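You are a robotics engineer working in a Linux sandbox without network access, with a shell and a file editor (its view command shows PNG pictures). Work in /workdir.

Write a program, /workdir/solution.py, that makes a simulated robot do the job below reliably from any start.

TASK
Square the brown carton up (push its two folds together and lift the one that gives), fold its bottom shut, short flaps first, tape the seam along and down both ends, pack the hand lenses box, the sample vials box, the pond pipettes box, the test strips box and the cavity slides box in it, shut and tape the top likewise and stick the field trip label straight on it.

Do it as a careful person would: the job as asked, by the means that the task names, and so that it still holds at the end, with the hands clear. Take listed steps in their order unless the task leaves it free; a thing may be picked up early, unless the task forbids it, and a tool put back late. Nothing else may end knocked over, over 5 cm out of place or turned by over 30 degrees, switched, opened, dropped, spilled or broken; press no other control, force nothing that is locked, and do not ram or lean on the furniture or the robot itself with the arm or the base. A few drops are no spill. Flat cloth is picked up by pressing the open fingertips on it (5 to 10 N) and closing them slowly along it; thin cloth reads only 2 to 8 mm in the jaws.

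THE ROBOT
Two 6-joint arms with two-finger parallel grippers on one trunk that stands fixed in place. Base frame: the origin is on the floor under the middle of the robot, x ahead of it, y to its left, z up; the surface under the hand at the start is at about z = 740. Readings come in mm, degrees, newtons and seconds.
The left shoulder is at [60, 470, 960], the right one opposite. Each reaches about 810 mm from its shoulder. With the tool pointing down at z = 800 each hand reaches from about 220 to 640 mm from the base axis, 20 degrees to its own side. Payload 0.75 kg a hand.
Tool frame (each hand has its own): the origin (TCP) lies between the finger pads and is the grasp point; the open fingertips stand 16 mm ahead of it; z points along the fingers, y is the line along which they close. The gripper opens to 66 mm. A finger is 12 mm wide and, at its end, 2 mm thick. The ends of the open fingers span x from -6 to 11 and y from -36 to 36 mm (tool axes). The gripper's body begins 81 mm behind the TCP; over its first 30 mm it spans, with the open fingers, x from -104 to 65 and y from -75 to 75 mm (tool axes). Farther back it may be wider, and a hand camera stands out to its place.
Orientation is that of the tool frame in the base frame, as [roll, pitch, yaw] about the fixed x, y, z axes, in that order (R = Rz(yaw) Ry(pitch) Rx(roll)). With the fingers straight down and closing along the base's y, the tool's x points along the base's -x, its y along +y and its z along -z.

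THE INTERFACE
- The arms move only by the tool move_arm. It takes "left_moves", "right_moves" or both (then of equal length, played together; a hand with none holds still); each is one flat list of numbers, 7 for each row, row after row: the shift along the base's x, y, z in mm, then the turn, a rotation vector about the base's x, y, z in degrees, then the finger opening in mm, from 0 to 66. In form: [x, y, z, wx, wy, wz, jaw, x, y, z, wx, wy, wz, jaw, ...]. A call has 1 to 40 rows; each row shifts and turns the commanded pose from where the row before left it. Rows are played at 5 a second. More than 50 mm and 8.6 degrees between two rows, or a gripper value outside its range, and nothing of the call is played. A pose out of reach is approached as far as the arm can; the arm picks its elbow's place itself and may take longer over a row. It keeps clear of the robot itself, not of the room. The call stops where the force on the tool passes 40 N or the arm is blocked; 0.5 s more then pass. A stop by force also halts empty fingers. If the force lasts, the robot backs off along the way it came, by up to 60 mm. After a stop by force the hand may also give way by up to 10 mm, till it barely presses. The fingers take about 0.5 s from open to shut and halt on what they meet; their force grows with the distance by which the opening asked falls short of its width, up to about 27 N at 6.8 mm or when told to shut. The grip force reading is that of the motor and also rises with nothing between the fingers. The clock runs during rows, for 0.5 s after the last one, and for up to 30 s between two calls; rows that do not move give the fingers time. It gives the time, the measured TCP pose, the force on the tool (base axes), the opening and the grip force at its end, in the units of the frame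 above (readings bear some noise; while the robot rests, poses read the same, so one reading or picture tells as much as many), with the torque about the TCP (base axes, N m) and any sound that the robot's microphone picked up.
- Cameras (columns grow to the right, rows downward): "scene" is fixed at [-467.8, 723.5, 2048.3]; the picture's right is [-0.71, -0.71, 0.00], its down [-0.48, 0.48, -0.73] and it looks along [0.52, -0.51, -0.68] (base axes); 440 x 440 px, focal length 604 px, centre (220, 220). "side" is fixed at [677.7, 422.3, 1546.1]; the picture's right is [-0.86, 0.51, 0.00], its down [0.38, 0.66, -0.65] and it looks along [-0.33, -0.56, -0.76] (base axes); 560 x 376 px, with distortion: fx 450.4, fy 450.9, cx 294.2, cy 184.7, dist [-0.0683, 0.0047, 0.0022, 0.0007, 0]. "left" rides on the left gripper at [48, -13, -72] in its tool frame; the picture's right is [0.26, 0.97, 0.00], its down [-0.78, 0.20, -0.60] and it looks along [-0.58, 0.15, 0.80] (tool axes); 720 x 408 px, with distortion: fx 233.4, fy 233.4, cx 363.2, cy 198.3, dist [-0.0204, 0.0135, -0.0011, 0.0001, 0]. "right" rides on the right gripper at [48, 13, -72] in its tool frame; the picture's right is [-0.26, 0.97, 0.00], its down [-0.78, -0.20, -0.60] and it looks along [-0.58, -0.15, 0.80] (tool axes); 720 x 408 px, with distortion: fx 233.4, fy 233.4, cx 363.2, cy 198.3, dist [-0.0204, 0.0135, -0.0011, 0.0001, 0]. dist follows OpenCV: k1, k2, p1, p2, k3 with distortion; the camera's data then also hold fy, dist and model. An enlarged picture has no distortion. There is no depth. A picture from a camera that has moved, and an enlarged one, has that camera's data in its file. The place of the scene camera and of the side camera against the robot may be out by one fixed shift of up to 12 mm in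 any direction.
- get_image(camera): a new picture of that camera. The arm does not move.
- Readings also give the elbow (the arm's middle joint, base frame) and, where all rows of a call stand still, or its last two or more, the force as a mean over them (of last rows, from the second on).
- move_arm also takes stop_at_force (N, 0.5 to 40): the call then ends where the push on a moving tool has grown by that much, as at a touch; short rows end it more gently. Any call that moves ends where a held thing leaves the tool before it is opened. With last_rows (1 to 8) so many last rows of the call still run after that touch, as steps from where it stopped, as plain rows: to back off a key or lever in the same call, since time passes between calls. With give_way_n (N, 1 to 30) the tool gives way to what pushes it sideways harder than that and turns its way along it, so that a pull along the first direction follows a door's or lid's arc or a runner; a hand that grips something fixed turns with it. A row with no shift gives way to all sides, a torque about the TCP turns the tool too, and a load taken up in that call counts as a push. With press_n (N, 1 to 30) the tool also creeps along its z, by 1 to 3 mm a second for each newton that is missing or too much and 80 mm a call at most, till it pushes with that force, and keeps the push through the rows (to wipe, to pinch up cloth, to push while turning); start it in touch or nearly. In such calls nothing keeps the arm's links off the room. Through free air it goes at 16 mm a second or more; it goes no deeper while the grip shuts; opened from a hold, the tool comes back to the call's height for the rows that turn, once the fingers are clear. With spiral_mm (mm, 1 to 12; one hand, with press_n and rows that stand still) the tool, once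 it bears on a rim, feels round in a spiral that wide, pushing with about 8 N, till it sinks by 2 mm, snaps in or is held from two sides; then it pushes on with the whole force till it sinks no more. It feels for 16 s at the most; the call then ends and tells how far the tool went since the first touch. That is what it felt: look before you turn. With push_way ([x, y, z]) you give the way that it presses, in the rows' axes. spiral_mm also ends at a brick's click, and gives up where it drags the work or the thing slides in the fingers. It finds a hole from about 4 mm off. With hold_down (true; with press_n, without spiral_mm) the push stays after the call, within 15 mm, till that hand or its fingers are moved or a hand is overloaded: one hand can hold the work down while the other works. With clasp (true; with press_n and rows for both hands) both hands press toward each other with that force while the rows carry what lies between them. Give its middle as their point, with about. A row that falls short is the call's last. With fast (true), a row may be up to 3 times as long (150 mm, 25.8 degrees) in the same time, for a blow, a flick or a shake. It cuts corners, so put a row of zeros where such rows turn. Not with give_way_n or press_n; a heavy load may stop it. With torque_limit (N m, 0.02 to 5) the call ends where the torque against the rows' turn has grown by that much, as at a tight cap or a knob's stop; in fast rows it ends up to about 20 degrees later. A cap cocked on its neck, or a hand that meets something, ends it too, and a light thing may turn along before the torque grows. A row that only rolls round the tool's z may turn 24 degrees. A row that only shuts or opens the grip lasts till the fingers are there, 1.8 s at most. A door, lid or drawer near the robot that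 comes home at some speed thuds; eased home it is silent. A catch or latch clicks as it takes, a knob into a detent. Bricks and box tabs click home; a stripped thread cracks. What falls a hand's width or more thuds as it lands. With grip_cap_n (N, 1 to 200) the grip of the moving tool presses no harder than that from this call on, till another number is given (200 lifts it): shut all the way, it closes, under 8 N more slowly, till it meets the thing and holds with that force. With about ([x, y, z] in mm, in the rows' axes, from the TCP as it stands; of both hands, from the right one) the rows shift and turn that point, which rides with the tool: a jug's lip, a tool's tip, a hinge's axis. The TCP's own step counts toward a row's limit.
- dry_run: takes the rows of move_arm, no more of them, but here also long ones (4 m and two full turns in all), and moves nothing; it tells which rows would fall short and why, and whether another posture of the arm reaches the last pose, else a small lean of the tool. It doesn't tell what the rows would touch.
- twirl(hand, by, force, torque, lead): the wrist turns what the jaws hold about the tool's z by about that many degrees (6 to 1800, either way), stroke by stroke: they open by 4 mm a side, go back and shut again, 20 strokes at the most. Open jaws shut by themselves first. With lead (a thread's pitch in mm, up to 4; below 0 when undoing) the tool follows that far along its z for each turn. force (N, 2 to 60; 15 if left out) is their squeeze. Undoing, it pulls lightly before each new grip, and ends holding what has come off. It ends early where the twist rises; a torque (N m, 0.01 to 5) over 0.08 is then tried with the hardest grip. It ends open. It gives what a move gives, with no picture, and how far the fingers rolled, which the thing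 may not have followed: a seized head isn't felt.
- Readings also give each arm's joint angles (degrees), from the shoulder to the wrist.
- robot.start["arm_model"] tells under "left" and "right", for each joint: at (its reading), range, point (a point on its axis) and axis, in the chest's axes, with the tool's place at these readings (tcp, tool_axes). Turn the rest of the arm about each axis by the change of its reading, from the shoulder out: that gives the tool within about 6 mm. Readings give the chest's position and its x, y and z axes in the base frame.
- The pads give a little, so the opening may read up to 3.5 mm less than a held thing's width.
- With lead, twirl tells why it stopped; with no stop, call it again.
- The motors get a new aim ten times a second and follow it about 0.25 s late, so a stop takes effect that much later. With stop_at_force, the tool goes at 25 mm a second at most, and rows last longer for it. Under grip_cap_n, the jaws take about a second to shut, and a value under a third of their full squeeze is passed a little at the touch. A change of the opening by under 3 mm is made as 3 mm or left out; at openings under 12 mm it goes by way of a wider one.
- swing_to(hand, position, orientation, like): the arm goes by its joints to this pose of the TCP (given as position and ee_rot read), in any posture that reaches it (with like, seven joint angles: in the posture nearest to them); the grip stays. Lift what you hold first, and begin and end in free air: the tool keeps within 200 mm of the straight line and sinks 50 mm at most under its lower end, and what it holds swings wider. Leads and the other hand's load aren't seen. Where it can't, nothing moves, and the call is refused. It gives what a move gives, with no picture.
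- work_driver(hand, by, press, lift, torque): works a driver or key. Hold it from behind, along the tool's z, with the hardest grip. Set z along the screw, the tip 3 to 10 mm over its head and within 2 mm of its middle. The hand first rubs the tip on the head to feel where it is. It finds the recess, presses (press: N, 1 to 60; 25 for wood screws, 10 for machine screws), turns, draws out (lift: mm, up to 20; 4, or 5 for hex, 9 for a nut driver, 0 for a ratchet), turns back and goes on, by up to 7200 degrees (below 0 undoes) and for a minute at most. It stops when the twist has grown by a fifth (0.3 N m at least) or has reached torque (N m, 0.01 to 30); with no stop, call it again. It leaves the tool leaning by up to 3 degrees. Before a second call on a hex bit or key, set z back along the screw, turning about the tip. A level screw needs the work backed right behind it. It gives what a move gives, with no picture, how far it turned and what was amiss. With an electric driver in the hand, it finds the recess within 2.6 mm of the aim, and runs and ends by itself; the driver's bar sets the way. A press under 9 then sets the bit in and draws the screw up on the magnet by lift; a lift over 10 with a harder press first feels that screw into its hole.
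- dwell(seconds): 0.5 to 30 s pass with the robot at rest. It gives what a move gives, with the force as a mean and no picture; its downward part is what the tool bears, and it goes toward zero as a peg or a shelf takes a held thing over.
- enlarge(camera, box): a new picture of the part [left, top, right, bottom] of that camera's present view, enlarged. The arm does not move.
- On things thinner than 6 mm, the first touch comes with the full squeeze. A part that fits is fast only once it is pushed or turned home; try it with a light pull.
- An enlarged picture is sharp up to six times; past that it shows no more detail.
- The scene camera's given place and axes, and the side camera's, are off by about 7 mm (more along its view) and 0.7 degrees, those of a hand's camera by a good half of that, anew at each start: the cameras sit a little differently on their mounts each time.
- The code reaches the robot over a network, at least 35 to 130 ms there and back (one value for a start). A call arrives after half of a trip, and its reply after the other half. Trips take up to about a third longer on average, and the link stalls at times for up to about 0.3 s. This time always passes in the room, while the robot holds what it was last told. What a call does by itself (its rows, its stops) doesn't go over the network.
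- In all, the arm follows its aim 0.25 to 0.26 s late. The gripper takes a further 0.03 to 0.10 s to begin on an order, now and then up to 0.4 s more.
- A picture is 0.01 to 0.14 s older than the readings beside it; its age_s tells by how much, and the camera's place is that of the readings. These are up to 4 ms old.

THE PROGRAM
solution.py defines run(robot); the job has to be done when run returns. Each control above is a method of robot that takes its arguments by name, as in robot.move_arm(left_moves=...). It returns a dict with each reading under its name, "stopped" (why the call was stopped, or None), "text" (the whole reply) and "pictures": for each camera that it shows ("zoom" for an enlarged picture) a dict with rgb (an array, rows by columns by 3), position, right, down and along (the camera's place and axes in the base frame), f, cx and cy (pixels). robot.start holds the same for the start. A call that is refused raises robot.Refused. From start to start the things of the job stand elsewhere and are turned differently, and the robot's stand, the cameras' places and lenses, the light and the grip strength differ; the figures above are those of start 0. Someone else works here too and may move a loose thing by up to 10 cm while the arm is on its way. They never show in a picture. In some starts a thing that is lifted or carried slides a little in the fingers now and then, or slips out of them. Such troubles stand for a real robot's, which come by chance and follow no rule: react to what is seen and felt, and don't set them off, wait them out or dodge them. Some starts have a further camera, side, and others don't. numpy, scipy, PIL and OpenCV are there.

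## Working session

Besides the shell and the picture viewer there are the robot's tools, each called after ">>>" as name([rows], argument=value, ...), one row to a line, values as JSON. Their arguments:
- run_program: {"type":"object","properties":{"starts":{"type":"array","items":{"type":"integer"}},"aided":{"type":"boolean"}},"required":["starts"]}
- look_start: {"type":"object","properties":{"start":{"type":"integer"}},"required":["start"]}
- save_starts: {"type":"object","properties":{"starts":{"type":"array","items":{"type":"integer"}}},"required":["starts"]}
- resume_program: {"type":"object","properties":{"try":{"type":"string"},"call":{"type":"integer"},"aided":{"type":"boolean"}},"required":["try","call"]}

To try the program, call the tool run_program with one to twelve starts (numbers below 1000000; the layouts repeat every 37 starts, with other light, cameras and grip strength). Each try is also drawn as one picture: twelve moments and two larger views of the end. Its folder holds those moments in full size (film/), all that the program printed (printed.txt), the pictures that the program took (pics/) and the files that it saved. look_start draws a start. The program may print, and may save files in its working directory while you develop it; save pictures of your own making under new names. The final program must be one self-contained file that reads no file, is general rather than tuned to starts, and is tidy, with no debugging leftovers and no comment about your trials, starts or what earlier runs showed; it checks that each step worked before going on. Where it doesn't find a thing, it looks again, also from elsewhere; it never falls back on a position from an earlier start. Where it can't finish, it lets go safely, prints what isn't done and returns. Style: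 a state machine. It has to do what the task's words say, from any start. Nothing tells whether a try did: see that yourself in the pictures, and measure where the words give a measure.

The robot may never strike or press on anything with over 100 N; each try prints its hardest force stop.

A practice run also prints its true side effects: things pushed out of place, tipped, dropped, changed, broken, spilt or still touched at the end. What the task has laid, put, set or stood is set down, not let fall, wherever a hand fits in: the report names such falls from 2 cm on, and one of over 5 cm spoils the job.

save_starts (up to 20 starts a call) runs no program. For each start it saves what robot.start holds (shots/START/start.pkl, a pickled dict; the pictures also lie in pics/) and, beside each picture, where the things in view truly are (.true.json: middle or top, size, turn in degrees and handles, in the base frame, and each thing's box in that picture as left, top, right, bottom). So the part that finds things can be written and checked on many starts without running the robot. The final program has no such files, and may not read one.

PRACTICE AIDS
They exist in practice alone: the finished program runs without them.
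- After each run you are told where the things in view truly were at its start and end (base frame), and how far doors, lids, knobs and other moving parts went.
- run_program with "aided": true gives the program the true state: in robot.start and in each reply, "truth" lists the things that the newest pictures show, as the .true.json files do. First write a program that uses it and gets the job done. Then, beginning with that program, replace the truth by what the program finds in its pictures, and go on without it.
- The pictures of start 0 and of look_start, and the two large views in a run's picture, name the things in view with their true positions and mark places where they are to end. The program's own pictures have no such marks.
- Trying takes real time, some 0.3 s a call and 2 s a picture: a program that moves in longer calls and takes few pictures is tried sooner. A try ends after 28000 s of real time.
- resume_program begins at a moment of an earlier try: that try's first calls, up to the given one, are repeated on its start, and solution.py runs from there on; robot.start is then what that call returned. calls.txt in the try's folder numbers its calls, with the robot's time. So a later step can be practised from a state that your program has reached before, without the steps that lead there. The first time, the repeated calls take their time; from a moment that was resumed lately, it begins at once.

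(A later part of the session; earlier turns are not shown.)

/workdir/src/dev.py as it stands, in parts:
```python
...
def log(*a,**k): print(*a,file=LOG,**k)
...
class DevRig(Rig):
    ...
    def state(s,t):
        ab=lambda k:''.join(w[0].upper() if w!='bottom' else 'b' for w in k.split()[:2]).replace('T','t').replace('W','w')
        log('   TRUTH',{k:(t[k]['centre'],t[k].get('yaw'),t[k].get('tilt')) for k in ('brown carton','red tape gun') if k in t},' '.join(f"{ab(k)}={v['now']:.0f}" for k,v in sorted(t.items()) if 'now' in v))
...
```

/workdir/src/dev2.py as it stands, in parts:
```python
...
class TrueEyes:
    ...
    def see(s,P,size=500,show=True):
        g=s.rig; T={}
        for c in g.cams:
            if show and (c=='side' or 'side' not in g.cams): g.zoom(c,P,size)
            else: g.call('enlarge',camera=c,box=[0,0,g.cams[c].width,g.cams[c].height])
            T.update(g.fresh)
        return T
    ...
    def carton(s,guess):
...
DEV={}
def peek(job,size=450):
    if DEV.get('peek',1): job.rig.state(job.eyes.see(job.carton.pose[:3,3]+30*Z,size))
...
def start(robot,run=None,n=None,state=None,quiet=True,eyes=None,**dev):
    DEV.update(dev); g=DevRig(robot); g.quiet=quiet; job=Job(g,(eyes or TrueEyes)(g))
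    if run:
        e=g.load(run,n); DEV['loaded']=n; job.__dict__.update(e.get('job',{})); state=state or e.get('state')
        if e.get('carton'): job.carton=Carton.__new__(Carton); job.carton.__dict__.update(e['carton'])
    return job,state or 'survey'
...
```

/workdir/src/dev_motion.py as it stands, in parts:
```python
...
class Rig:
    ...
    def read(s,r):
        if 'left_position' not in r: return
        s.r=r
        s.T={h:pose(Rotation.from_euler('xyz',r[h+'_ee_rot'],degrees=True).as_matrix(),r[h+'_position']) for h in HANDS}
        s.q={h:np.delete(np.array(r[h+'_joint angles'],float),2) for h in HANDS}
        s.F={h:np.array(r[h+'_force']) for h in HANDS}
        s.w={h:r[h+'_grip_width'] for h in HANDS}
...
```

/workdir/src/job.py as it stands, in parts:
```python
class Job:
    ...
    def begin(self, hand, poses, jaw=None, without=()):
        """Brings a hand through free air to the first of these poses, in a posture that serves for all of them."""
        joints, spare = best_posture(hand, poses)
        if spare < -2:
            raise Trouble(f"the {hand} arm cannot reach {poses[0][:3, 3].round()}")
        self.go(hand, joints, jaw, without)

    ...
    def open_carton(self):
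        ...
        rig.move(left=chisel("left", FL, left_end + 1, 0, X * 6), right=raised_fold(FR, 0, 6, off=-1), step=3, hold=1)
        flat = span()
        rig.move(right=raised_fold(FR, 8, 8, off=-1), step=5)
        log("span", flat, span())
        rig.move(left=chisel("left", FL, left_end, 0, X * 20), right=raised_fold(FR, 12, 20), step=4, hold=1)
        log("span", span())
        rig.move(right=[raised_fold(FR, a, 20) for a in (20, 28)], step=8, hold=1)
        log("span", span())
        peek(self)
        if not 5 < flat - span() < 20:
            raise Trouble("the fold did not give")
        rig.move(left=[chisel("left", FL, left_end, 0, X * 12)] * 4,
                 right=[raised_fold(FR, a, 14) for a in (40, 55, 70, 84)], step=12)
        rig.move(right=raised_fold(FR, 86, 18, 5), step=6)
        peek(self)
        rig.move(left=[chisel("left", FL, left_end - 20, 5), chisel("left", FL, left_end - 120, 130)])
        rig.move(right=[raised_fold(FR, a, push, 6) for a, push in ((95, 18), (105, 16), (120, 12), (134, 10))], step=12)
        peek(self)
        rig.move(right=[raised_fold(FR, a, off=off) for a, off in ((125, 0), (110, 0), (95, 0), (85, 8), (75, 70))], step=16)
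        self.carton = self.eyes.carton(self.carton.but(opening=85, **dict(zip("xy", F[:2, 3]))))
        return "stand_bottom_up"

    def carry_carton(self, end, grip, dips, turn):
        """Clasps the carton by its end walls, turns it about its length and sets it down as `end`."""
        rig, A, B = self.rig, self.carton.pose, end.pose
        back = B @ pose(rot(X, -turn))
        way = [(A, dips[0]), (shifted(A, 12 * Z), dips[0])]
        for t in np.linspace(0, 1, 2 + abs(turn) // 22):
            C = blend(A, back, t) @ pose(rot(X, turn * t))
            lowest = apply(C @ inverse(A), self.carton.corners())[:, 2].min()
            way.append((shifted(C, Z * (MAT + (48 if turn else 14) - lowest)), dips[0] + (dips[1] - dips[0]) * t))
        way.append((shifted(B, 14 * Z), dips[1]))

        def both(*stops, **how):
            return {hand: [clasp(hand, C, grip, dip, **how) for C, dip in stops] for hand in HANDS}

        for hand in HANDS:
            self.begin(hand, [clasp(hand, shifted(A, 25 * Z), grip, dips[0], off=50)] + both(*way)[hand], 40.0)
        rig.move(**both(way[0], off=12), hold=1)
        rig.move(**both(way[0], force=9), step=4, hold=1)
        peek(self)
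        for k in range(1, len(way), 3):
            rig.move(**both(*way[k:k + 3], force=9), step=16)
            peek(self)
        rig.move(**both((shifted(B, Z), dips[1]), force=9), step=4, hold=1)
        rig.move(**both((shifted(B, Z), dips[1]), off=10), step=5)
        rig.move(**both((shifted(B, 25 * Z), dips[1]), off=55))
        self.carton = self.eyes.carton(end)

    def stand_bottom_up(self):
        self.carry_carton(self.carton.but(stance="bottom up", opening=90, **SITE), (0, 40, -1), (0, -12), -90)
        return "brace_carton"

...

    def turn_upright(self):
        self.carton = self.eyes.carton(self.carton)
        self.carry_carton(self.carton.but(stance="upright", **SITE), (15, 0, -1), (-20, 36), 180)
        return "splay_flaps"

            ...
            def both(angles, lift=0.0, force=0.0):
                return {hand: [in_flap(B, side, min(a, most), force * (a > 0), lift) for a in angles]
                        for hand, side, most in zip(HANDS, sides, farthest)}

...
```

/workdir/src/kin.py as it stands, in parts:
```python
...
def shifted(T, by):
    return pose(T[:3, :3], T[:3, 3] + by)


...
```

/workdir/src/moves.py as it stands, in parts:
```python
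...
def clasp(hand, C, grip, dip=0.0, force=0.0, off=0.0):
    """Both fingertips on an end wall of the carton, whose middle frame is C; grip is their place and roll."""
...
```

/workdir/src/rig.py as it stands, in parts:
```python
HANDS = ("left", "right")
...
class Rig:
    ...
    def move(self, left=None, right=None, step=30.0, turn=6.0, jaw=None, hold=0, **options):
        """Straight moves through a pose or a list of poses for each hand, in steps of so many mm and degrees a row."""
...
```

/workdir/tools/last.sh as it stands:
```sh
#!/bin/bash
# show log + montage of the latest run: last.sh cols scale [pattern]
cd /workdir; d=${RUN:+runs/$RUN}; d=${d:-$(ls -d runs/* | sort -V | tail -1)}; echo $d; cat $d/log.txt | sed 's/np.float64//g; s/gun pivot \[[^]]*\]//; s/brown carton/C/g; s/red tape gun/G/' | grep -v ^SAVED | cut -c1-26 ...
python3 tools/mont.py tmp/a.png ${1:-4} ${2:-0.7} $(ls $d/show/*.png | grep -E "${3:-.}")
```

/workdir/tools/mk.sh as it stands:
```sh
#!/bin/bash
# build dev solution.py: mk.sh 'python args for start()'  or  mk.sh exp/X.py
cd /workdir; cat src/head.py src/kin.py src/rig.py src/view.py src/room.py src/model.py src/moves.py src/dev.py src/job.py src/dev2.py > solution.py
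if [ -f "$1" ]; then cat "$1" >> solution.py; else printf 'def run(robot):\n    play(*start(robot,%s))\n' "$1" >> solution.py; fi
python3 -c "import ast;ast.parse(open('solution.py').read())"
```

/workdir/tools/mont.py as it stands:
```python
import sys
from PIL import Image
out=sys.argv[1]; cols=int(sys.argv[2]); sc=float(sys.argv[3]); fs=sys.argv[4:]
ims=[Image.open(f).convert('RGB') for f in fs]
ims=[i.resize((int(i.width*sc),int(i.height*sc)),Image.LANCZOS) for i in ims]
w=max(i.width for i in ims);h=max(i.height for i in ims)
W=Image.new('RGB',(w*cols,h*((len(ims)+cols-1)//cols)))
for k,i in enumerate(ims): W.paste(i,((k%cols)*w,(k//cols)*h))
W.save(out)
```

>>> resume_program(try="066_start8", call=135, aided=true)

```text
start 8: the program ran to its end; ended at 312 s after 56 calls; force stops 1, the hardest at 40 N; side effects: pond box front bottom is still touched; picture: runs/070_start8/film.png
truly, at the start (base frame, mm): brown carton middle [390.0, -133.0, 743.0], turned -90.0 degrees; hand lenses box middle [283.0, 62.0, 756.0], turned -134.0 degrees; brown carton inside top [350.0, -133.0, 815.0], turned -90.0 degrees; sample vials box middle [438.0, 75.0, 757.0], turned 179.0 degrees; pond pipettes box middle [421.0, 240.0, 754.0], turned -88.0 degrees; test strips box middle [286.0, 250.0, 753.0], turned -109.0 degrees; cavity slides box middle [590.0, 115.0, 751.0], turned 120.0 degrees; field trip label middle [598.0, -108.0, 815.0], turned -90.0 degrees; brown carton back wall middle [390.0, -273.0, 752.0], turned to 178.0 degrees (shut 90.0, open 0.0); brown carton back top flap middle [471.0, -273.0, 752.0], turned to 0.0 degrees (shut 90.0, open 0.0); brown carton front top flap middle [471.0, -133.0, 743.0], turned to 0.0 degrees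 (shut 90.0, open 0.0); brown carton left wall middle [390.0, -98.0, 750.0], turned to 2.0 degrees (shut 90.0, open 0.0); brown carton back bottom flap middle [309.0, -273.0, 752.0], turned to 0.0 degrees (shut 90.0, open 0.0); brown carton left top flap middle [467.0, -98.0, 750.0], turned to 0.0 degrees (shut 90.0, open 0.0); brown carton front bottom flap middle [309.0, -133.0, 743.0], turned to 0.0 degrees (shut 90.0, open 0.0); brown carton left bottom flap middle [313.0, -98.0, 750.0], turned to 0.0 degrees (shut 90.0, open 0.0)
truly, at the end (base frame, mm): brown carton middle [308.0, -159.0, 857.0], turned -87.0 degrees; hand lenses box middle [283.0, 62.0, 756.0], turned -134.0 degrees; brown carton inside top [380.0, -155.0, 896.0], turned -87.0 degrees; sample vials box middle [438.0, 75.0, 757.0], turned 179.0 degrees; pond pipettes box middle [421.0, 240.0, 754.0], turned -88.0 degrees; test strips box middle [286.0, 250.0, 753.0], turned -109.0 degrees; cavity slides box middle [590.0, 115.0, 751.0], turned 120.0 degrees; field trip label middle [598.0, -108.0, 815.0], turned -90.0 degrees; brown carton right bottom flap middle [386.0, -229.0, 899.0], turned to 89.9 degrees (shut 90.0, open 0.0); brown carton left bottom flap middle [374.0, -87.0, 899.0], turned to 89.9 degrees (shut 90.0, open 0.0); brown carton right wall middle [386.0, -265.0, 857.0], turned to 87.4 degrees (shut 90.0, open 0.0); brown carton left wall middle [374.0, -52.0, 857.0], turned to 87.4 degrees (shut 90.0, open 0.0); brown carton front bottom flap middle [344.0, -157.0, 902.0], turned to 90.2 degrees (shut 90.0, open 0.0); brown carton back bottom flap middle [416.0, -159.0, 902.0], turned to 90.2 degrees (shut 90.0, open 0.0); brown carton right top flap middle [386.0, -264.0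, 779.0], turned to 1.5 degrees (shut 90.0, open 0.0); brown carton left top flap middle [374.0, -52.0, 779.0], turned to 1.1 degrees (shut 90.0, open 0.0)
truly, parts that move: brown carton back wall turns from 90 (shut) to 0 (open) degrees: 178 at the start, 92.6 to 178 on the way, 92.6 at the end; brown carton back top flap turns from 90 (shut) to 0 (open) degrees: 0 at the start, 0 to 0 on the way, 0 at the end; brown carton front top flap turns from 90 (shut) to 0 (open) degrees: 0 at the start, -4.7 to 0.4 on the way, -0.5 at the end; brown carton left wall turns from 90 (shut) to 0 (open) degrees: 2 at the start, 2 to 87.4 on the way, 87.4 at the end; brown carton back bottom flap turns from 90 (shut) to 0 (open) degrees: 0 at the start, 0 to 90.3 on the way, 90.2 at the end; brown carton left top flap turns from 90 (shut) to 0 (open) degrees: 0 at the start, 0 to 1.1 on the way, 1.1 at the end; brown carton front bottom flap turns from 90 (shut) to 0 (open) degrees: 0 at the start, 0 to 90.3 on the way, 90.2 at the end; brown carton left bottom flap turns from 90 (shut) to 0 (open) degrees: 0 at the start, 0 to 90 on the way, 89.9 at the end
```

```bash
cd /workdir && tools/last.sh 4 0.7
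```

```text
runs/070_start8
== tape_seam 135
    swing 19.8 pitch -0.3 w 21.6 roller [-144.2    0.9  -22.6] carton [244.0, -152.0, 858.0]
(-129.0, -46, 83)    swing 19.8 pitch -0.4 w 21.6 roller [-129.9   -0.1  -45.3] carton [244.0, -152.0, 858.0]
141 t218 r p[ 308.1  -30.9 1099. ] e[-5.8  7.1 -4.6] F[ -5.  -9. -11.] w22.7  heard=rip
(-121.0, -46, 83, 6)    swing 20.0 pitch 6.1 w 22.7 roller [-121.4    3.7  -45.4] carton [248.0, -152.0, 858.0]
143 t220 r p[ 306.4  -50.1 1138.1] e[-6.8  9.2 -7.3] F[ 7. 22.  4.] w22.7  heard=rip
(-121.0, -4, 78, 6)    swing 19.9 pitch 5.9 w 22.7 roller [-120.8    2.6   -6.4] carton [248.0, -152.0, 858.0]
low 1.6973202233635618
145 t224 r p[ 304.1  -97.7 1155.8] e[-0.2  1.9 -0.3] F[ 5. 10.  8.] w21.6  heard=rip
(-86, 14.0, 75, 6, 85)    swing 20.1 pitch 1.3 w 21.6 roller [-91.3   0.6  12.5] carton [248.0, -152.0, 858.0]
   TRUTH {'C': ([248.0, -152.0, 858.0], -90.0, 90), 'G': ([315.0, -54.0, 1067.0], 90.0, 90)} Bb=90 Bw=93 Fb=90 Lb=90 Lw=87 Rb=90 Rw=87
150 t237 r p[ 301.5 -466.2 1007.3] e[-0.2  1.8 -1. ] F[-2.  5.  2.] w22.1  heard=rip, rip, rip, rip, rip
(90, 14.0, 14, 6, 90)    swing 19.5 pitch 3.6 w 22.1 roller [86.2 -1.4 13.4] carton [249.0, -153.0, 858.0]
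(126, -10, 12)    swing 19.0 pitch -1.1 w 21.6 roller [121.9   3.8  -9.2] carton [249.0, -153.0, 858.0]
154 t242 r p[ 297.3 -500.9  970. ] e[ 1.6 -3.1 -3.6] F[ 2. -6. -2.] w22.7  heard=rip
(121.0, -13, 12, 4.5, 180)    swing 17.1 pitch -6.3 w 22.7 roller [120.6  13.1 -19.2] carton [250.0, -153.0, 858.0]
(121.0, -50, 25, 4.5, 180)    swing 17.0 pitch -6.5 w 22.7 roller [120.8  11.9 -53.2] carton [251.0, -153.0, 858.0]
158 t249 r p[ 298.3 -363.1 1079.3] e[ 2.9 -9.1 -2.7] F[ 1. -8. -4.] w22.7  heard=snap
(123.0, -54, 62, 4.5, 180)    swing 17.6 pitch -6.4 w 22.7 roller [126.8  18.4 -50.1] carton [254.0, -153.0, 858.0]
(181.0, 20, 70)    swing 17.2 pitch -5.7 w 22.7 roller [198.1   9.3  13.7] carton [254.0, -153.0, 858.0]
   TRUTH {'C': ([251.0, -153.0, 858.0], -88.0, 90), 'G': ([311.0, -342.0, 1068.0], 82.0, 88)} Bb=90 Bw=93 Fb=90 Ft=0 Lb=90 Lw=87 Rb=90
== put_gun_back 164
    swing 21.9 pitch -2.5 w 21.8 roller [ 548.4 -560.8  793.7] carton [251.0, -153.0, 858.0]
383.2701745745077 138.01196780004523
== turn_upright 172
   TRUTH {'C': ([287.0, -160.0, 858.0], -88.0, 90)} Fb=90 Ft=0 Lb=90 Lt=0 Lw=87 Rb=90 Rt=-0 Rw=87
   TRUTH {'C': ([289.0, -160.0, 858.0], -87.0, 90)} Fb=90 Ft=-0 Lb=90 Lt=1 Lw=87 Rb=90 Rt=2 Rw=87
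   CARTON upright [ 320.4 -162.2  -86.2] open 87.4 res [104.3   5.8 159.9] dz 46.1
== splay_flaps 186
189 t312 l p[330.4 -75.  922.5] e[ 19.7 -67.6  62.4] F[-4.  6.  0.] w0.0 r p[ 346.7 -243.6  923.9] e[17.4 72.1 59.6] F[ 0. -1.  5.] w0.6 stopped in row 7 (right hand): the force on the tool passed its limit at 40 N (the readings are from after the stop); the c
TROUBLE dev: stopped
   TRUTH {'C': ([308.0, -159.0, 857.0], -87.0, 90)} Bb=90 Fb=90 Lb=90 Lt=1 Lw=87 Rb=90 Rt=2 Rw=87
```

View /workdir/tmp/a.png

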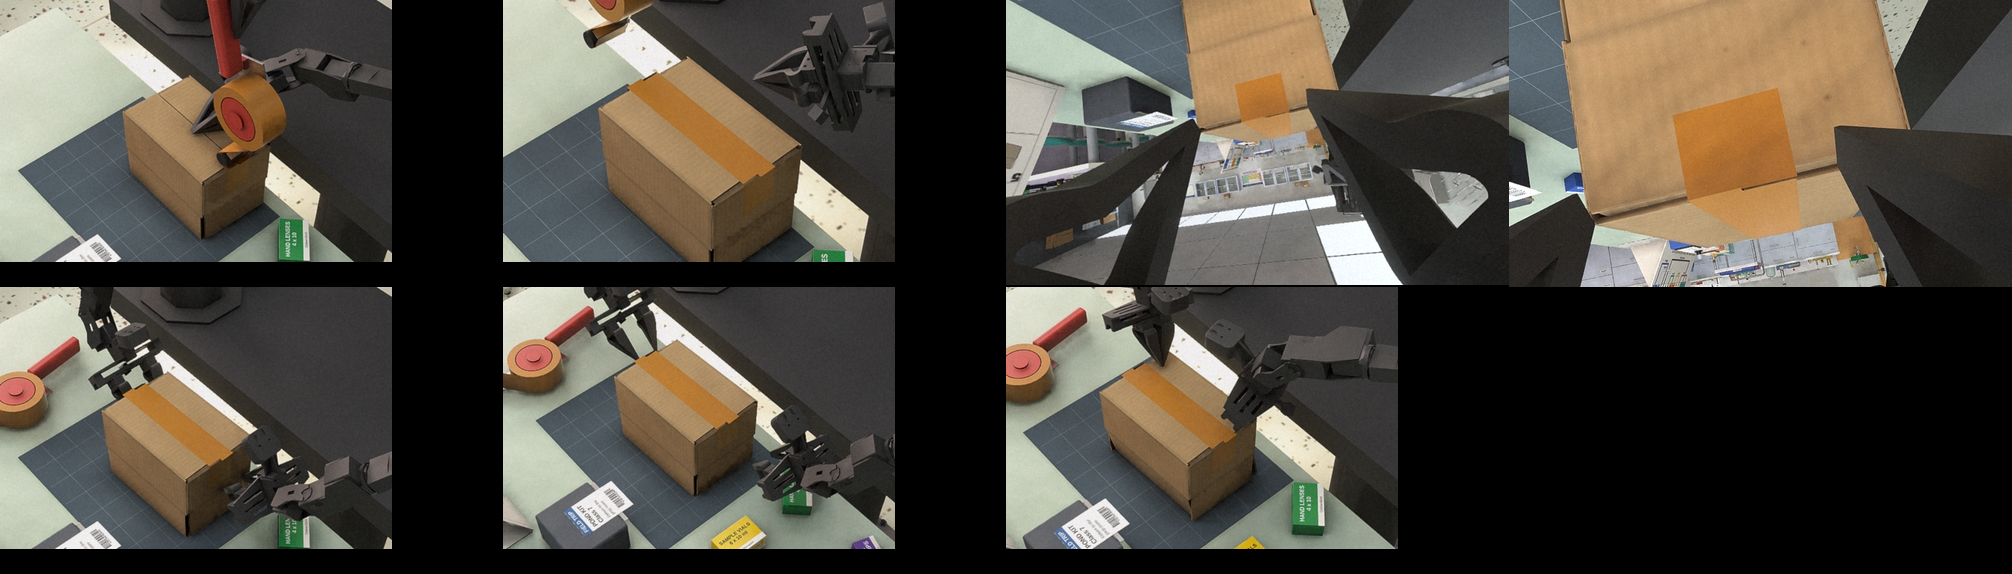

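```bash
cd /workdir
python3 - <<'E'
s=open('src/job.py').read()
s=s.replace('''        rig.move(**both(*way[1:], force=9), step=16)
        peek(self)
''','''        peek(self)
        for k in range(1, len(way), 3):
            rig.move(**both(*way[k:k + 3], force=9), step=16)
            peek(self)
''')
s=s.replace('''    def turn_upright(self):
''','''    def turn_upright(self):
        self.carton = self.eyes.carton(self.carton)
''')
open('src/job.py','w').write(s)
E
tools/mk.sh "'070_start8',172,stop='splay_flaps',quiet=False"
```

```text
(no output)
```

>>> resume_program(try="070_start8", call=172, aided=true)

```text
start 8: the program ran to its end; ended at 301 s after 21 calls; force stops 1, the hardest at 44 N; side effects: pond box right is still touched; pond box left is still touched; picture: runs/071_start8/film.png
truly, at the start (base frame, mm): brown carton middle [390.0, -133.0, 743.0], turned -90.0 degrees; hand lenses box middle [283.0, 62.0, 756.0], turned -134.0 degrees; brown carton inside top [350.0, -133.0, 815.0], turned -90.0 degrees; sample vials box middle [438.0, 75.0, 757.0], turned 179.0 degrees; pond pipettes box middle [421.0, 240.0, 754.0], turned -88.0 degrees; test strips box middle [286.0, 250.0, 753.0], turned -109.0 degrees; cavity slides box middle [590.0, 115.0, 751.0], turned 120.0 degrees; field trip label middle [598.0, -108.0, 815.0], turned -90.0 degrees; brown carton back wall middle [390.0, -273.0, 752.0], turned to 178.0 degrees (shut 90.0, open 0.0); brown carton back top flap middle [471.0, -273.0, 752.0], turned to 0.0 degrees (shut 90.0, open 0.0); brown carton front top flap middle [471.0, -133.0, 743.0], turned to 0.0 degrees (shut 90.0, open 0.0); brown carton left wall middle [390.0, -98.0, 750.0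], turned to 2.0 degrees (shut 90.0, open 0.0); brown carton back bottom flap middle [309.0, -273.0, 752.0], turned to 0.0 degrees (shut 90.0, open 0.0); brown carton left top flap middle [467.0, -98.0, 750.0], turned to 0.0 degrees (shut 90.0, open 0.0); brown carton front bottom flap middle [309.0, -133.0, 743.0], turned to 0.0 degrees (shut 90.0, open 0.0); brown carton left bottom flap middle [313.0, -98.0, 750.0], turned to 0.0 degrees (shut 90.0, open 0.0)
truly, at the end (base frame, mm): brown carton middle [281.0, -165.0, 858.0], turned -88.0 degrees; hand lenses box middle [283.0, 62.0, 756.0], turned -134.0 degrees; brown carton inside top [352.0, -162.0, 898.0], turned -88.0 degrees; sample vials box middle [438.0, 75.0, 757.0], turned 179.0 degrees; pond pipettes box middle [421.0, 240.0, 754.0], turned -88.0 degrees; test strips box middle [286.0, 250.0, 753.0], turned -109.0 degrees; cavity slides box middle [590.0, 115.0, 751.0], turned 120.0 degrees; field trip label middle [598.0, -108.0, 815.0], turned -90.0 degrees; brown carton right wall middle [356.0, -272.0, 858.0], turned to 87.4 degrees (shut 90.0, open 0.0); brown carton left wall middle [349.0, -59.0, 858.0], turned to 87.4 degrees (shut 90.0, open 0.0); brown carton left bottom flap middle [349.0, -94.0, 900.0], turned to 89.9 degrees (shut 90.0, open 0.0); brown carton right top flap middle [356.0, -272.0, 781.0], turned to -0.0 degrees (shut 90.0, open 0.0); brown carton right bottom flap middle [356.0, -236.0, 900.0], turned to 89.9 degrees (shut 90.0, open 0.0); brown carton left top flap middle [349.0, -59.0, 781.0], turned to 0.0 degrees (shut 90.0, open 0.0); brown carton front bottom flap middle [316.0, -163.0, 903.0], turned to 90.2 degrees (shut 90.0, open 0.0); brown carton back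 bottom flap middle [389.0, -167.0, 904.0], turned to 90.2 degrees (shut 90.0, open 0.0)
truly, parts that move: brown carton back wall turns from 90 (shut) to 0 (open) degrees: 178 at the start, 92.6 to 178 on the way, 92.6 at the end; brown carton back top flap turns from 90 (shut) to 0 (open) degrees: 0 at the start, 0 to 0 on the way, 0 at the end; brown carton front top flap turns from 90 (shut) to 0 (open) degrees: 0 at the start, -1.6 to 0.4 on the way, 0.4 at the end; brown carton left wall turns from 90 (shut) to 0 (open) degrees: 2 at the start, 2 to 87.4 on the way, 87.4 at the end; brown carton back bottom flap turns from 90 (shut) to 0 (open) degrees: 0 at the start, 0 to 90.3 on the way, 90.2 at the end; brown carton left top flap turns from 90 (shut) to 0 (open) degrees: 0 at the start, 0 to 0 on the way, 0 at the end; brown carton front bottom flap turns from 90 (shut) to 0 (open) degrees: 0 at the start, 0 to 90.3 on the way, 90.2 at the end; brown carton left bottom flap turns from 90 (shut) to 0 (open) degrees: 0 at the start, 0 to 90 on the way, 89.9 at the end
```

```bash
cd /workdir && tools/last.sh 4 0.8
```

```text
runs/071_start8
== turn_upright 172
   TRUTH {'C': ([250.0, -153.0, 858.0], -88.0, 90)} Bb=90 Bw=93 Fb=90 Lb=90 Lw=87 Rb=90 Rt=-0 Rw=87
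   CARTON bottom up [ 322.1 -154.   -88.3] open 87.4 res [1.1 1.  1. ] dz -0.5
175 t277 l p[268.   16.7 921.1] e[-49.   -5.4  51.7] F[ 2. -1.  3.] w40.0 
176 t279 l p[315.7  24.2 863.9] e[-1.4  2.  -5.5] F[ 0. -0.  3.] w40.0 
177 t286 r p[ 327.3 -328.2  868.3] e[ 0.1  1.9 -1.2] F[2. 1. 3.] w39.8 
178 t287 l p[315.7 -14.  840. ] e[-2.5  1.8 -4.4] F[-4.  6.  4.] w40.0 r p[ 324.9 -291.6  841.7] e[-1.2  0.5 -2.7] F[ 2. -1.  3.] w39.8 
179 t289 l p[313.7 -26.8 840.9] e[ 7.5 10.3 -8.1] F[-4. 14.  5.] w40.0 r p[ 324.6 -278.9  841.4] e[ 4.7 -7.  -3.7] F[ 1. -8.  0.] w39.8 
   TRUTH {'C': ([251.0, -153.0, 858.0], -86.0, 90)} Bb=90 Fb=90 Lb=90 Lt=0 Lw=87 Rb=90 Rt=-0 Rw=87
182 t291 l p[320.3 -27.7 904.7] e[ 9.3  9.7 -6.6] F[ 5.  2. -4.] w40.0 r p[ 329.6 -278.5  908.3] e[ 5.1 -6.   0.1] F[ 1. -6.  4.] w39.8 
   TRUTH {'C': ([258.0, -154.0, 860.0], -86.0, 84)} Bb=90 Fb=90 Lb=90 Lt=0 Lw=87 Rb=90 Rt=-0 Rw=87
185 t295 l p[337.7 -32.2 883.2] e[10.5  9.3  2.5] F[-5. 12.  9.] w39.2 r p[ 345.  -281.2  878.8] e[ 5.6 -8.1  0.7] F[-4. -7.  8.] w38.9 
   TRUTH {'C': ([278.0, -158.0, 858.0], -86.0, 90)} Bb=90 Fb=90 Lb=90 Lt=0 Lw=87 Rb=90 Rt=-0 Rw=87
188 t298 l p[338.4 -35.2 891.4] e[14.  12.7 -4. ] F[ 1.  8. -3.] w40.0 r p[ 341.5 -282.7  891.5] e[ 6.4 -9.8 -1.3] F[ 6. -8. -5.] w39.8 
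   TRUTH {'C': ([278.0, -158.0, 858.0], -87.0, 90)} Bb=90 Fb=90 Lb=90 Lt=0 Lw=87 Rb=90 Rt=-0 Rw=87
191 t301 l p[346.1 -41.6 904.7] e[37.9 11.5 68. ] F[-1.  2.  0.] w40.0 r p[ 323.9 -288.4  851. ] e[  6.8 -15.5  18.3] F[ 1.  1. -7.] w39.8 stopped in row 11 (left hand): the force on the tool passed its limit at 44 N (the readings are from after the stop); the
TROUBLE dev: stopped
   TRUTH {'C': ([281.0, -165.0, 858.0], -88.0, 90)} Bb=90 Fb=90 Lb=90 Lt=0 Lw=87 Rb=90 Rt=-0 Rw=87
```

View /workdir/tmp/a.png

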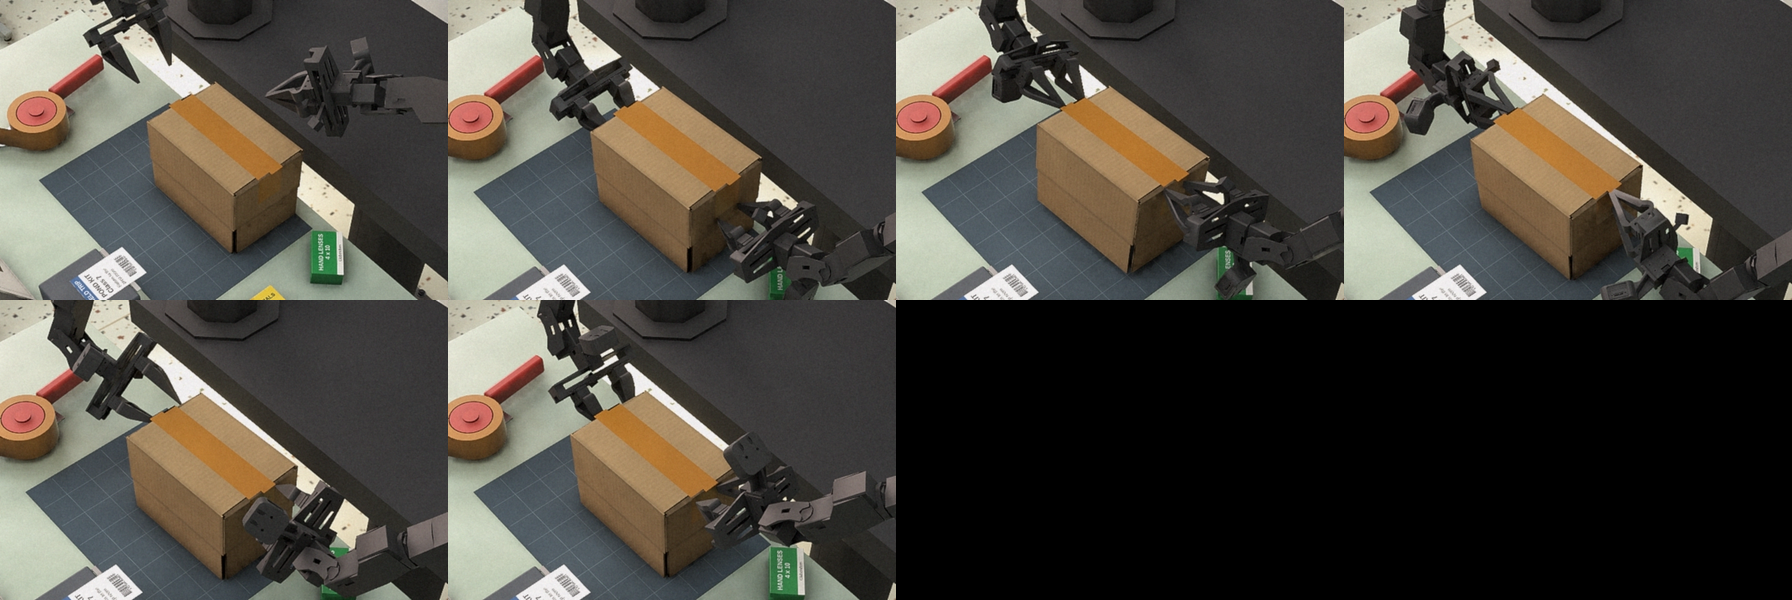

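```bash
cd /workdir && grep -A4 "== stand_bottom_up" runs/05[5-9]_start8/log.txt runs/06[0-3]_start8/log.txt | cut -c1-200 | head -12
python3 - <<'E'
s=open('src/job.py').read()
a=s.index("    def carry_carton"); b=s.index("    def stand_bottom_up")
t=s[a:b].replace("force=9","force=squeeze").replace("def carry_carton(self, end, grip, dips, turn):","def carry_carton(self, end, grip, dips, turn, squeeze):").replace("40.0)","DEV.get('jaw', 40.0))")
s=s[:a]+t+s[b:]
s=s.replace("(0, -12), -90)","(0, -12), -90, 9)").replace("(15, 0, -1), (-20, 36), 180)","(DEV.get('v', 6), 0, -1), (-20, 36), 180, DEV.get('squeeze', 18))")
open('src/job.py','w').write(s)
E
tools/mk.sh "'070_start8',172,stop='splay_flaps',quiet=False,jaw=62"
```

```text
runs/057_start8/log.txt:== stand_bottom_up 61
runs/057_start8/log.txt-SAVED 61
runs/057_start8/log.txt-   TRUTH {'brown carton': ([253.0, -160.0, 862.0], -90.0, 89)} Bb=0 Bw=90 Lb=0 Lt=0 Lw=90 Rb=-0 Rt=-0 Rw=90
runs/057_start8/log.txt-   TRUTH {'brown carton': ([252.0, -160.0, 858.0], -90.0, 90)} Bb=0 Bw=90 Lb=0 Lt=0 Lw=90 Rb=-0 Rt=-0 Rw=90
runs/057_start8/log.txt-   CARTON bottom up [ 324.3 -160.2  -90.3] open 89.9 res [0.3 0.3 1. ] dz -0.4
```

>>> resume_program(try="070_start8", call=172, aided=true)

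```text
start 8: the program ran to its end; ended at 306 s after 26 calls; force stops 0; side effects: none; picture: runs/072_start8/film.png
truly, at the start (base frame, mm): brown carton middle [390.0, -133.0, 743.0], turned -90.0 degrees; hand lenses box middle [283.0, 62.0, 756.0], turned -134.0 degrees; brown carton inside top [350.0, -133.0, 815.0], turned -90.0 degrees; sample vials box middle [438.0, 75.0, 757.0], turned 179.0 degrees; pond pipettes box middle [421.0, 240.0, 754.0], turned -88.0 degrees; test strips box middle [286.0, 250.0, 753.0], turned -109.0 degrees; cavity slides box middle [590.0, 115.0, 751.0], turned 120.0 degrees; field trip label middle [598.0, -108.0, 815.0], turned -90.0 degrees; brown carton back wall middle [390.0, -273.0, 752.0], turned to 178.0 degrees (shut 90.0, open 0.0); brown carton back top flap middle [471.0, -273.0, 752.0], turned to 0.0 degrees (shut 90.0, open 0.0); brown carton front top flap middle [471.0, -133.0, 743.0], turned to 0.0 degrees (shut 90.0, open 0.0); brown carton left wall middle [390.0, -98.0, 750.0], turned to 2.0 degrees (shut 90.0, open 0.0); brown carton back bottom flap middle [309.0, -273.0, 752.0], turned to 0.0 degrees (shut 90.0, open 0.0); brown carton left top flap middle [467.0, -98.0, 750.0], turned to 0.0 degrees (shut 90.0, open 0.0); brown carton front bottom flap middle [309.0, -133.0, 743.0], turned to 0.0 degrees (shut 90.0, open 0.0); brown carton left bottom flap middle [313.0, -98.0, 750.0], turned to 0.0 degrees (shut 90.0, open 0.0)
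truly, at the end (base frame, mm): brown carton middle [315.0, -160.0, 858.0], turned -89.0 degrees; hand lenses box middle [283.0, 62.0, 756.0], turned -134.0 degrees; brown carton inside top [387.0, -159.0, 897.0], turned -89.0 degrees; sample vials box middle [438.0, 75.0, 757.0], turned 179.0 degrees; pond pipettes box middle [421.0, 240.0, 754.0], turned -88.0 degrees; test strips box middle [286.0, 250.0, 753.0], turned -109.0 degrees; cavity slides box middle [590.0, 115.0, 751.0], turned 120.0 degrees; field trip label middle [598.0, -108.0, 815.0], turned -90.0 degrees; brown carton left wall middle [385.0, -55.0, 858.0], turned to 87.4 degrees (shut 90.0, open 0.0); brown carton right wall middle [389.0, -269.0, 858.0], turned to 87.4 degrees (shut 90.0, open 0.0); brown carton left top flap middle [385.0, -56.0, 780.0], turned to 1.5 degrees (shut 90.0, open 0.0); brown carton right top flap middle [389.0, -268.0, 780.0], turned to 1.5 degrees (shut 90.0, open 0.0); brown carton left bottom flap middle [384.0, -91.0, 900.0], turned to 89.9 degrees (shut 90.0, open 0.0); brown carton right bottom flap middle [390.0, -233.0, 900.0], turned to 89.9 degrees (shut 90.0, open 0.0); brown carton front top flap middle [312.0, -161.0, 777.0], turned to -6.1 degrees (shut 90.0, open 0.0); brown carton front bottom flap middle [351.0, -160.0, 903.0], turned to 90.2 degrees (shut 90.0, open 0.0)
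truly, parts that move: brown carton back wall turns from 90 (shut) to 0 (open) degrees: 178 at the start, 92.6 to 178 on the way, 92.6 at the end; brown carton back top flap turns from 90 (shut) to 0 (open) degrees: 0 at the start, 0 to 0 on the way, 0 at the end; brown carton front top flap turns from 90 (shut) to 0 (open) degrees: 0 at the start, -17.1 to 0 on the way, -6.1 at the end; brown carton left wall turns from 90 (shut) to 0 (open) degrees: 2 at the start, 2 to 87.4 on the way, 87.4 at the end; brown carton back bottom flap turns from 90 (shut) to 0 (open) degrees: 0 at the start, 0 to 90.2 on the way, 90.2 at the end; brown carton left top flap turns from 90 (shut) to 0 (open) degrees: 0 at the start, 0 to 1.9 on the way, 1.5 at the end; brown carton front bottom flap turns from 90 (shut) to 0 (open) degrees: 0 at the start, 0 to 90.3 on the way, 90.2 at the end; brown carton left bottom flap turns from 90 (shut) to 0 (open) degrees: 0 at the start, 0 to 89.9 on the way, 89.9 at the end
```

```bash
cd /workdir && tools/last.sh 4 0.7
```

```text
runs/072_start8
== turn_upright 172
   TRUTH {'C': ([250.0, -153.0, 858.0], -88.0, 90)} Bb=90 Bw=93 Fb=90 Lb=90 Lw=87 Rb=90 Rt=-0 Rw=87
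   CARTON bottom up [ 322.1 -154.   -88.3] open 87.4 res [1.1 1.  1. ] dz -0.5
175 t277 l p[268.3  17.2 928.3] e[-48.7  -4.9  49.9] F[ 1. -1.  3.] w61.9 
176 t279 l p[316.4  24.  874.4] e[-0.6  1.9 -4. ] F[0. 0. 2.] w61.9 
177 t285 r p[ 327.1 -327.6  876.7] e[-0.1  2.5 -1.8] F[ 2. -0.  4.] w61.6 
178 t286 l p[316.4 -13.7 849. ] e[-1.7  2.2 -4.5] F[-4.  5.  3.] w61.9 r p[ 325.2 -291.   850.2] e[-0.9  1.2 -3.3] F[ 2. -1.  2.] w61.6 
179 t289 l p[313.3 -27.5 848.9] e[ 19.8  18.3 -13.5] F[-6. 23.  4.] w61.9 r p[ 324.7 -279.5  849.1] e[ 10.9 -15.8  -5.7] F[ -1. -17.   3.] w61.6 
   TRUTH {'C': ([250.0, -154.0, 858.0], -86.0, 90)} Bb=90 Fb=90 Lb=90 Lt=0 Lw=87 Rb=90 Rt=-0 Rw=87
182 t292 l p[315.7 -30.2 916.1] e[21.1 15.4 -6.7] F[ 4.  9. -2.] w62.2 r p[ 323.1 -275.5  916.8] e[  8.  -10.8  -0.2] F[  1. -13.   3.] w61.9 
   TRUTH {'C': ([253.0, -152.0, 859.0], -87.0, 89)} Bb=90 Fb=90 Lb=90 Lt=0 Lw=87 Rb=90 Rt=-0 Rw=87
185 t295 l p[331.8 -33.9 892.7] e[26.7 15.8  7.7] F[-6. 22. 15.] w60.2 r p[ 338.  -283.5  882.9] e[ 13.1 -17.9   3.3] F[ -5. -17.  13.] w60.2 
   TRUTH {'C': ([287.0, -158.0, 857.0], -87.0, 90)} Bb=90 Fb=90 Lb=90 Lt=0 Lw=87 Rb=90 Rt=-0 Rw=87
188 t298 l p[332.6 -36.9 883.9] e[27.2 19.9 -8.6] F[ 0. 15. -5.] w61.9 r p[ 337.5 -283.   884.3] e[ 12.9 -18.6  -2.7] F[  6. -14.  -6.] w61.6 
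   TRUTH {'C': ([314.0, -159.0, 858.0], -87.0, 90)} Bb=90 Fb=90 Lb=90 Lt=-0 Lw=87 Rb=90 Rt=0 Rw=87
191 t301 l p[325.8 -40.7 823.4] e[ 31.7  22.7 -10.1] F[-1. 22.  7.] w61.9 r p[ 323.7 -281.4  823.5] e[ 11.8 -16.9  -1.5] F[ -5. -18.  12.] w61.6 
   TRUTH {'C': ([316.0, -159.0, 858.0], -89.0, 90)} Fb=90 Ft=-8 Lb=90 Lt=1 Lw=87 Rb=90 Rt=1 Rw=87
194 t303 l p[336.7 -40.  819.8] e[42.4 23.8 -1.2] F[-1. 22. 12.] w62.4 r p[ 335.1 -281.4  819.4] e[ 23.2 -16.9   7.4] F[ -8. -21.  29.] w61.6 
195 t305 l p[322.2 -32.9 813.1] e[ 0.2 -0.4  3.9] F[ 3. -3. -0.] w61.9 r p[ 321.6 -290.1  805.3] e[-0.4  1.3 -4. ] F[2. 1. 3.] w61.6 
196 t306 l p[322.4  13.3 831.8] e[ 0.4  0.9 -1.4] F[ 3. -7. -7.] w61.9 r p[ 322.3 -335.   830.6] e[ 0.3  1.4 -2.7] F[-1.  1. -7.] w61.6 
   TRUTH {'C': ([315.0, -160.0, 858.0], -89.0, 90)} Fb=90 Ft=-6 Lb=90 Lt=2 Lw=87 Rb=90 Rt=2 Rw=87
   CARTON upright [ 346.2 -163.4  -87.5] open 87.4 res [109.7   4.1 159.9] dz 45.9
== splay_flaps 198
```

View /workdir/tmp/a.png

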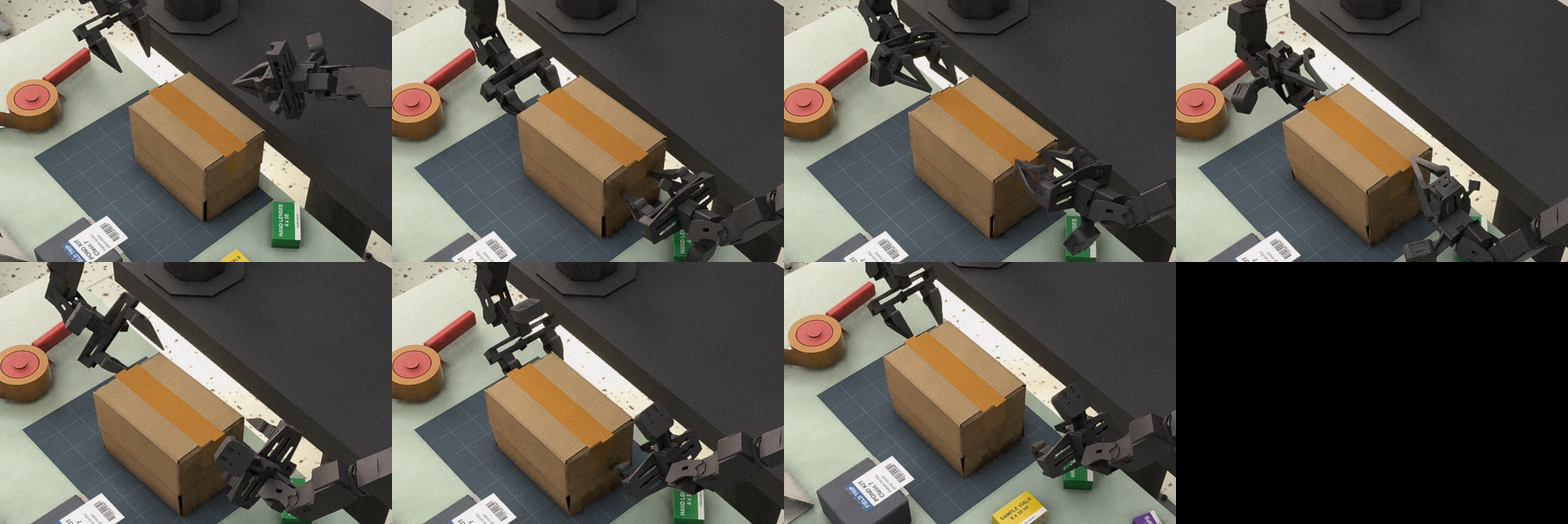

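```bash
cd /workdir && cat > exp/f10.py <<'E'
def run(robot):
    job,_=start(robot,'070_start8',172); g=job.rig
    for roll,dip,v,jaw in ((1,0,-5,62),(1,-12,-5,62),(1,-25,-5,62),(-1,-8,-15,62),(-1,-25,0,62),(1,0,15,30)):
        job.carton=job.eyes.carton(job.carton); C=job.carton.pose; grip=(v,0,roll)
        both=lambda C,**k:{h:clasp(h,C,grip,dip,**k) for h in HANDS}
        for h in HANDS: job.begin(h,[clasp(h,shifted(C,25*Z),grip,dip,off=50)],jaw)
        g.move(**both(C,off=12),hold=1); g.move(**both(C,force=12),step=4,hold=1)
        g.quiet=False; log('--',roll,dip,v,jaw)
        g.move(**both(shifted(C,25*Z),force=12),step=8,hold=2); g.state(job.eyes.see(C[:3,3],show=False))
        g.quiet=True
        g.move(**both(C,force=12),step=8,hold=1); g.move(**both(C,off=10),step=5); g.move(**both(shifted(C,25*Z),off=55))
E
tools/mk.sh exp/f10.py
```

```text
(no output)
```

>>> resume_program(try="070_start8", call=172, aided=true)

```text
start 8: the program ran to its end; ended at 371 s after 72 calls; force stops 0; side effects: none; picture: runs/073_start8/film.png
truly, at the start (base frame, mm): brown carton middle [390.0, -133.0, 743.0], turned -90.0 degrees; hand lenses box middle [283.0, 62.0, 756.0], turned -134.0 degrees; brown carton inside top [350.0, -133.0, 815.0], turned -90.0 degrees; sample vials box middle [438.0, 75.0, 757.0], turned 179.0 degrees; pond pipettes box middle [421.0, 240.0, 754.0], turned -88.0 degrees; test strips box middle [286.0, 250.0, 753.0], turned -109.0 degrees; cavity slides box middle [590.0, 115.0, 751.0], turned 120.0 degrees; field trip label middle [598.0, -108.0, 815.0], turned -90.0 degrees; brown carton back wall middle [390.0, -273.0, 752.0], turned to 178.0 degrees (shut 90.0, open 0.0); brown carton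 back top flap middle [471.0, -273.0, 752.0], turned to 0.0 degrees (shut 90.0, open 0.0); brown carton front top flap middle [471.0, -133.0, 743.0], turned to 0.0 degrees (shut 90.0, open 0.0); brown carton left wall middle [390.0, -98.0, 750.0], turned to 2.0 degrees (shut 90.0, open 0.0); brown carton back bottom flap middle [309.0, -273.0, 752.0], turned to 0.0 degrees (shut 90.0, open 0.0); brown carton left top flap middle [467.0, -98.0, 750.0], turned to 0.0 degrees (shut 90.0, open 0.0); brown carton front bottom flap middle [309.0, -133.0, 743.0], turned to 0.0 degrees (shut 90.0, open 0.0); brown carton left bottom flap middle [313.0, -98.0, 750.0], turned to 0.0 degrees (shut 90.0, open 0.0)
truly, at the end (base frame, mm): brown carton middle [250.0, -147.0, 858.0], turned -79.0 degrees; hand lenses box middle [283.0, 62.0, 756.0], turned -134.0 degrees; brown carton inside top [320.0, -133.0, 898.0], turned -79.0 degrees; sample vials box middle [438.0, 75.0, 757.0], turned 179.0 degrees; pond pipettes box middle [421.0, 240.0, 754.0], turned -88.0 degrees; test strips box middle [286.0, 250.0, 753.0], turned -109.0 degrees; cavity slides box middle [590.0, 115.0, 751.0], turned 120.0 degrees; field trip label middle [598.0, -108.0, 815.0], turned -90.0 degrees; brown carton left wall middle [300.0, -31.0, 858.0], turned to 87.4 degrees (shut 90.0, open 0.0); brown carton right wall middle [341.0, -241.0, 858.0], turned to 87.4 degrees (shut 90.0, open 0.0); brown carton left bottom flap middle [305.0, -67.0, 900.0], turned to 89.8 degrees (shut 90.0, open 0.0); brown carton right bottom flap middle [336.0, -206.0, 900.0], turned to 89.8 degrees (shut 90.0, open 0.0); brown carton left top flap middle [300.0, -31.0, 781.0], turned to 0.0 degrees (shut 90.0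, open 0.0); brown carton right top flap middle [341.0, -241.0, 781.0], turned to -0.0 degrees (shut 90.0, open 0.0); brown carton front bottom flap middle [285.0, -140.0, 904.0], turned to 90.1 degrees (shut 90.0, open 0.0); brown carton back bottom flap middle [357.0, -132.0, 904.0], turned to 90.1 degrees (shut 90.0, open 0.0)
truly, parts that move: brown carton back wall turns from 90 (shut) to 0 (open) degrees: 178 at the start, 92.6 to 178 on the way, 92.6 at the end; brown carton back top flap turns from 90 (shut) to 0 (open) degrees: 0 at the start, 0 to 0 on the way, 0 at the end; brown carton front top flap turns from 90 (shut) to 0 (open) degrees: 0 at the start, 0 to 0 on the way, 0 at the end; brown carton left wall turns from 90 (shut) to 0 (open) degrees: 2 at the start, 2 to 87.4 on the way, 87.4 at the end; brown carton back bottom flap turns from 90 (shut) to 0 (open) degrees: 0 at the start, 0 to 90.2 on the way, 90.1 at the end; brown carton left top flap turns from 90 (shut) to 0 (open) degrees: 0 at the start, 0 to 0 on the way, 0 at the end; brown carton front bottom flap turns from 90 (shut) to 0 (open) degrees: 0 at the start, 0 to 90.3 on the way, 90.1 at the end; brown carton left bottom flap turns from 90 (shut) to 0 (open) degrees: 0 at the start, 0 to 89.9 on the way, 89.8 at the end
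```

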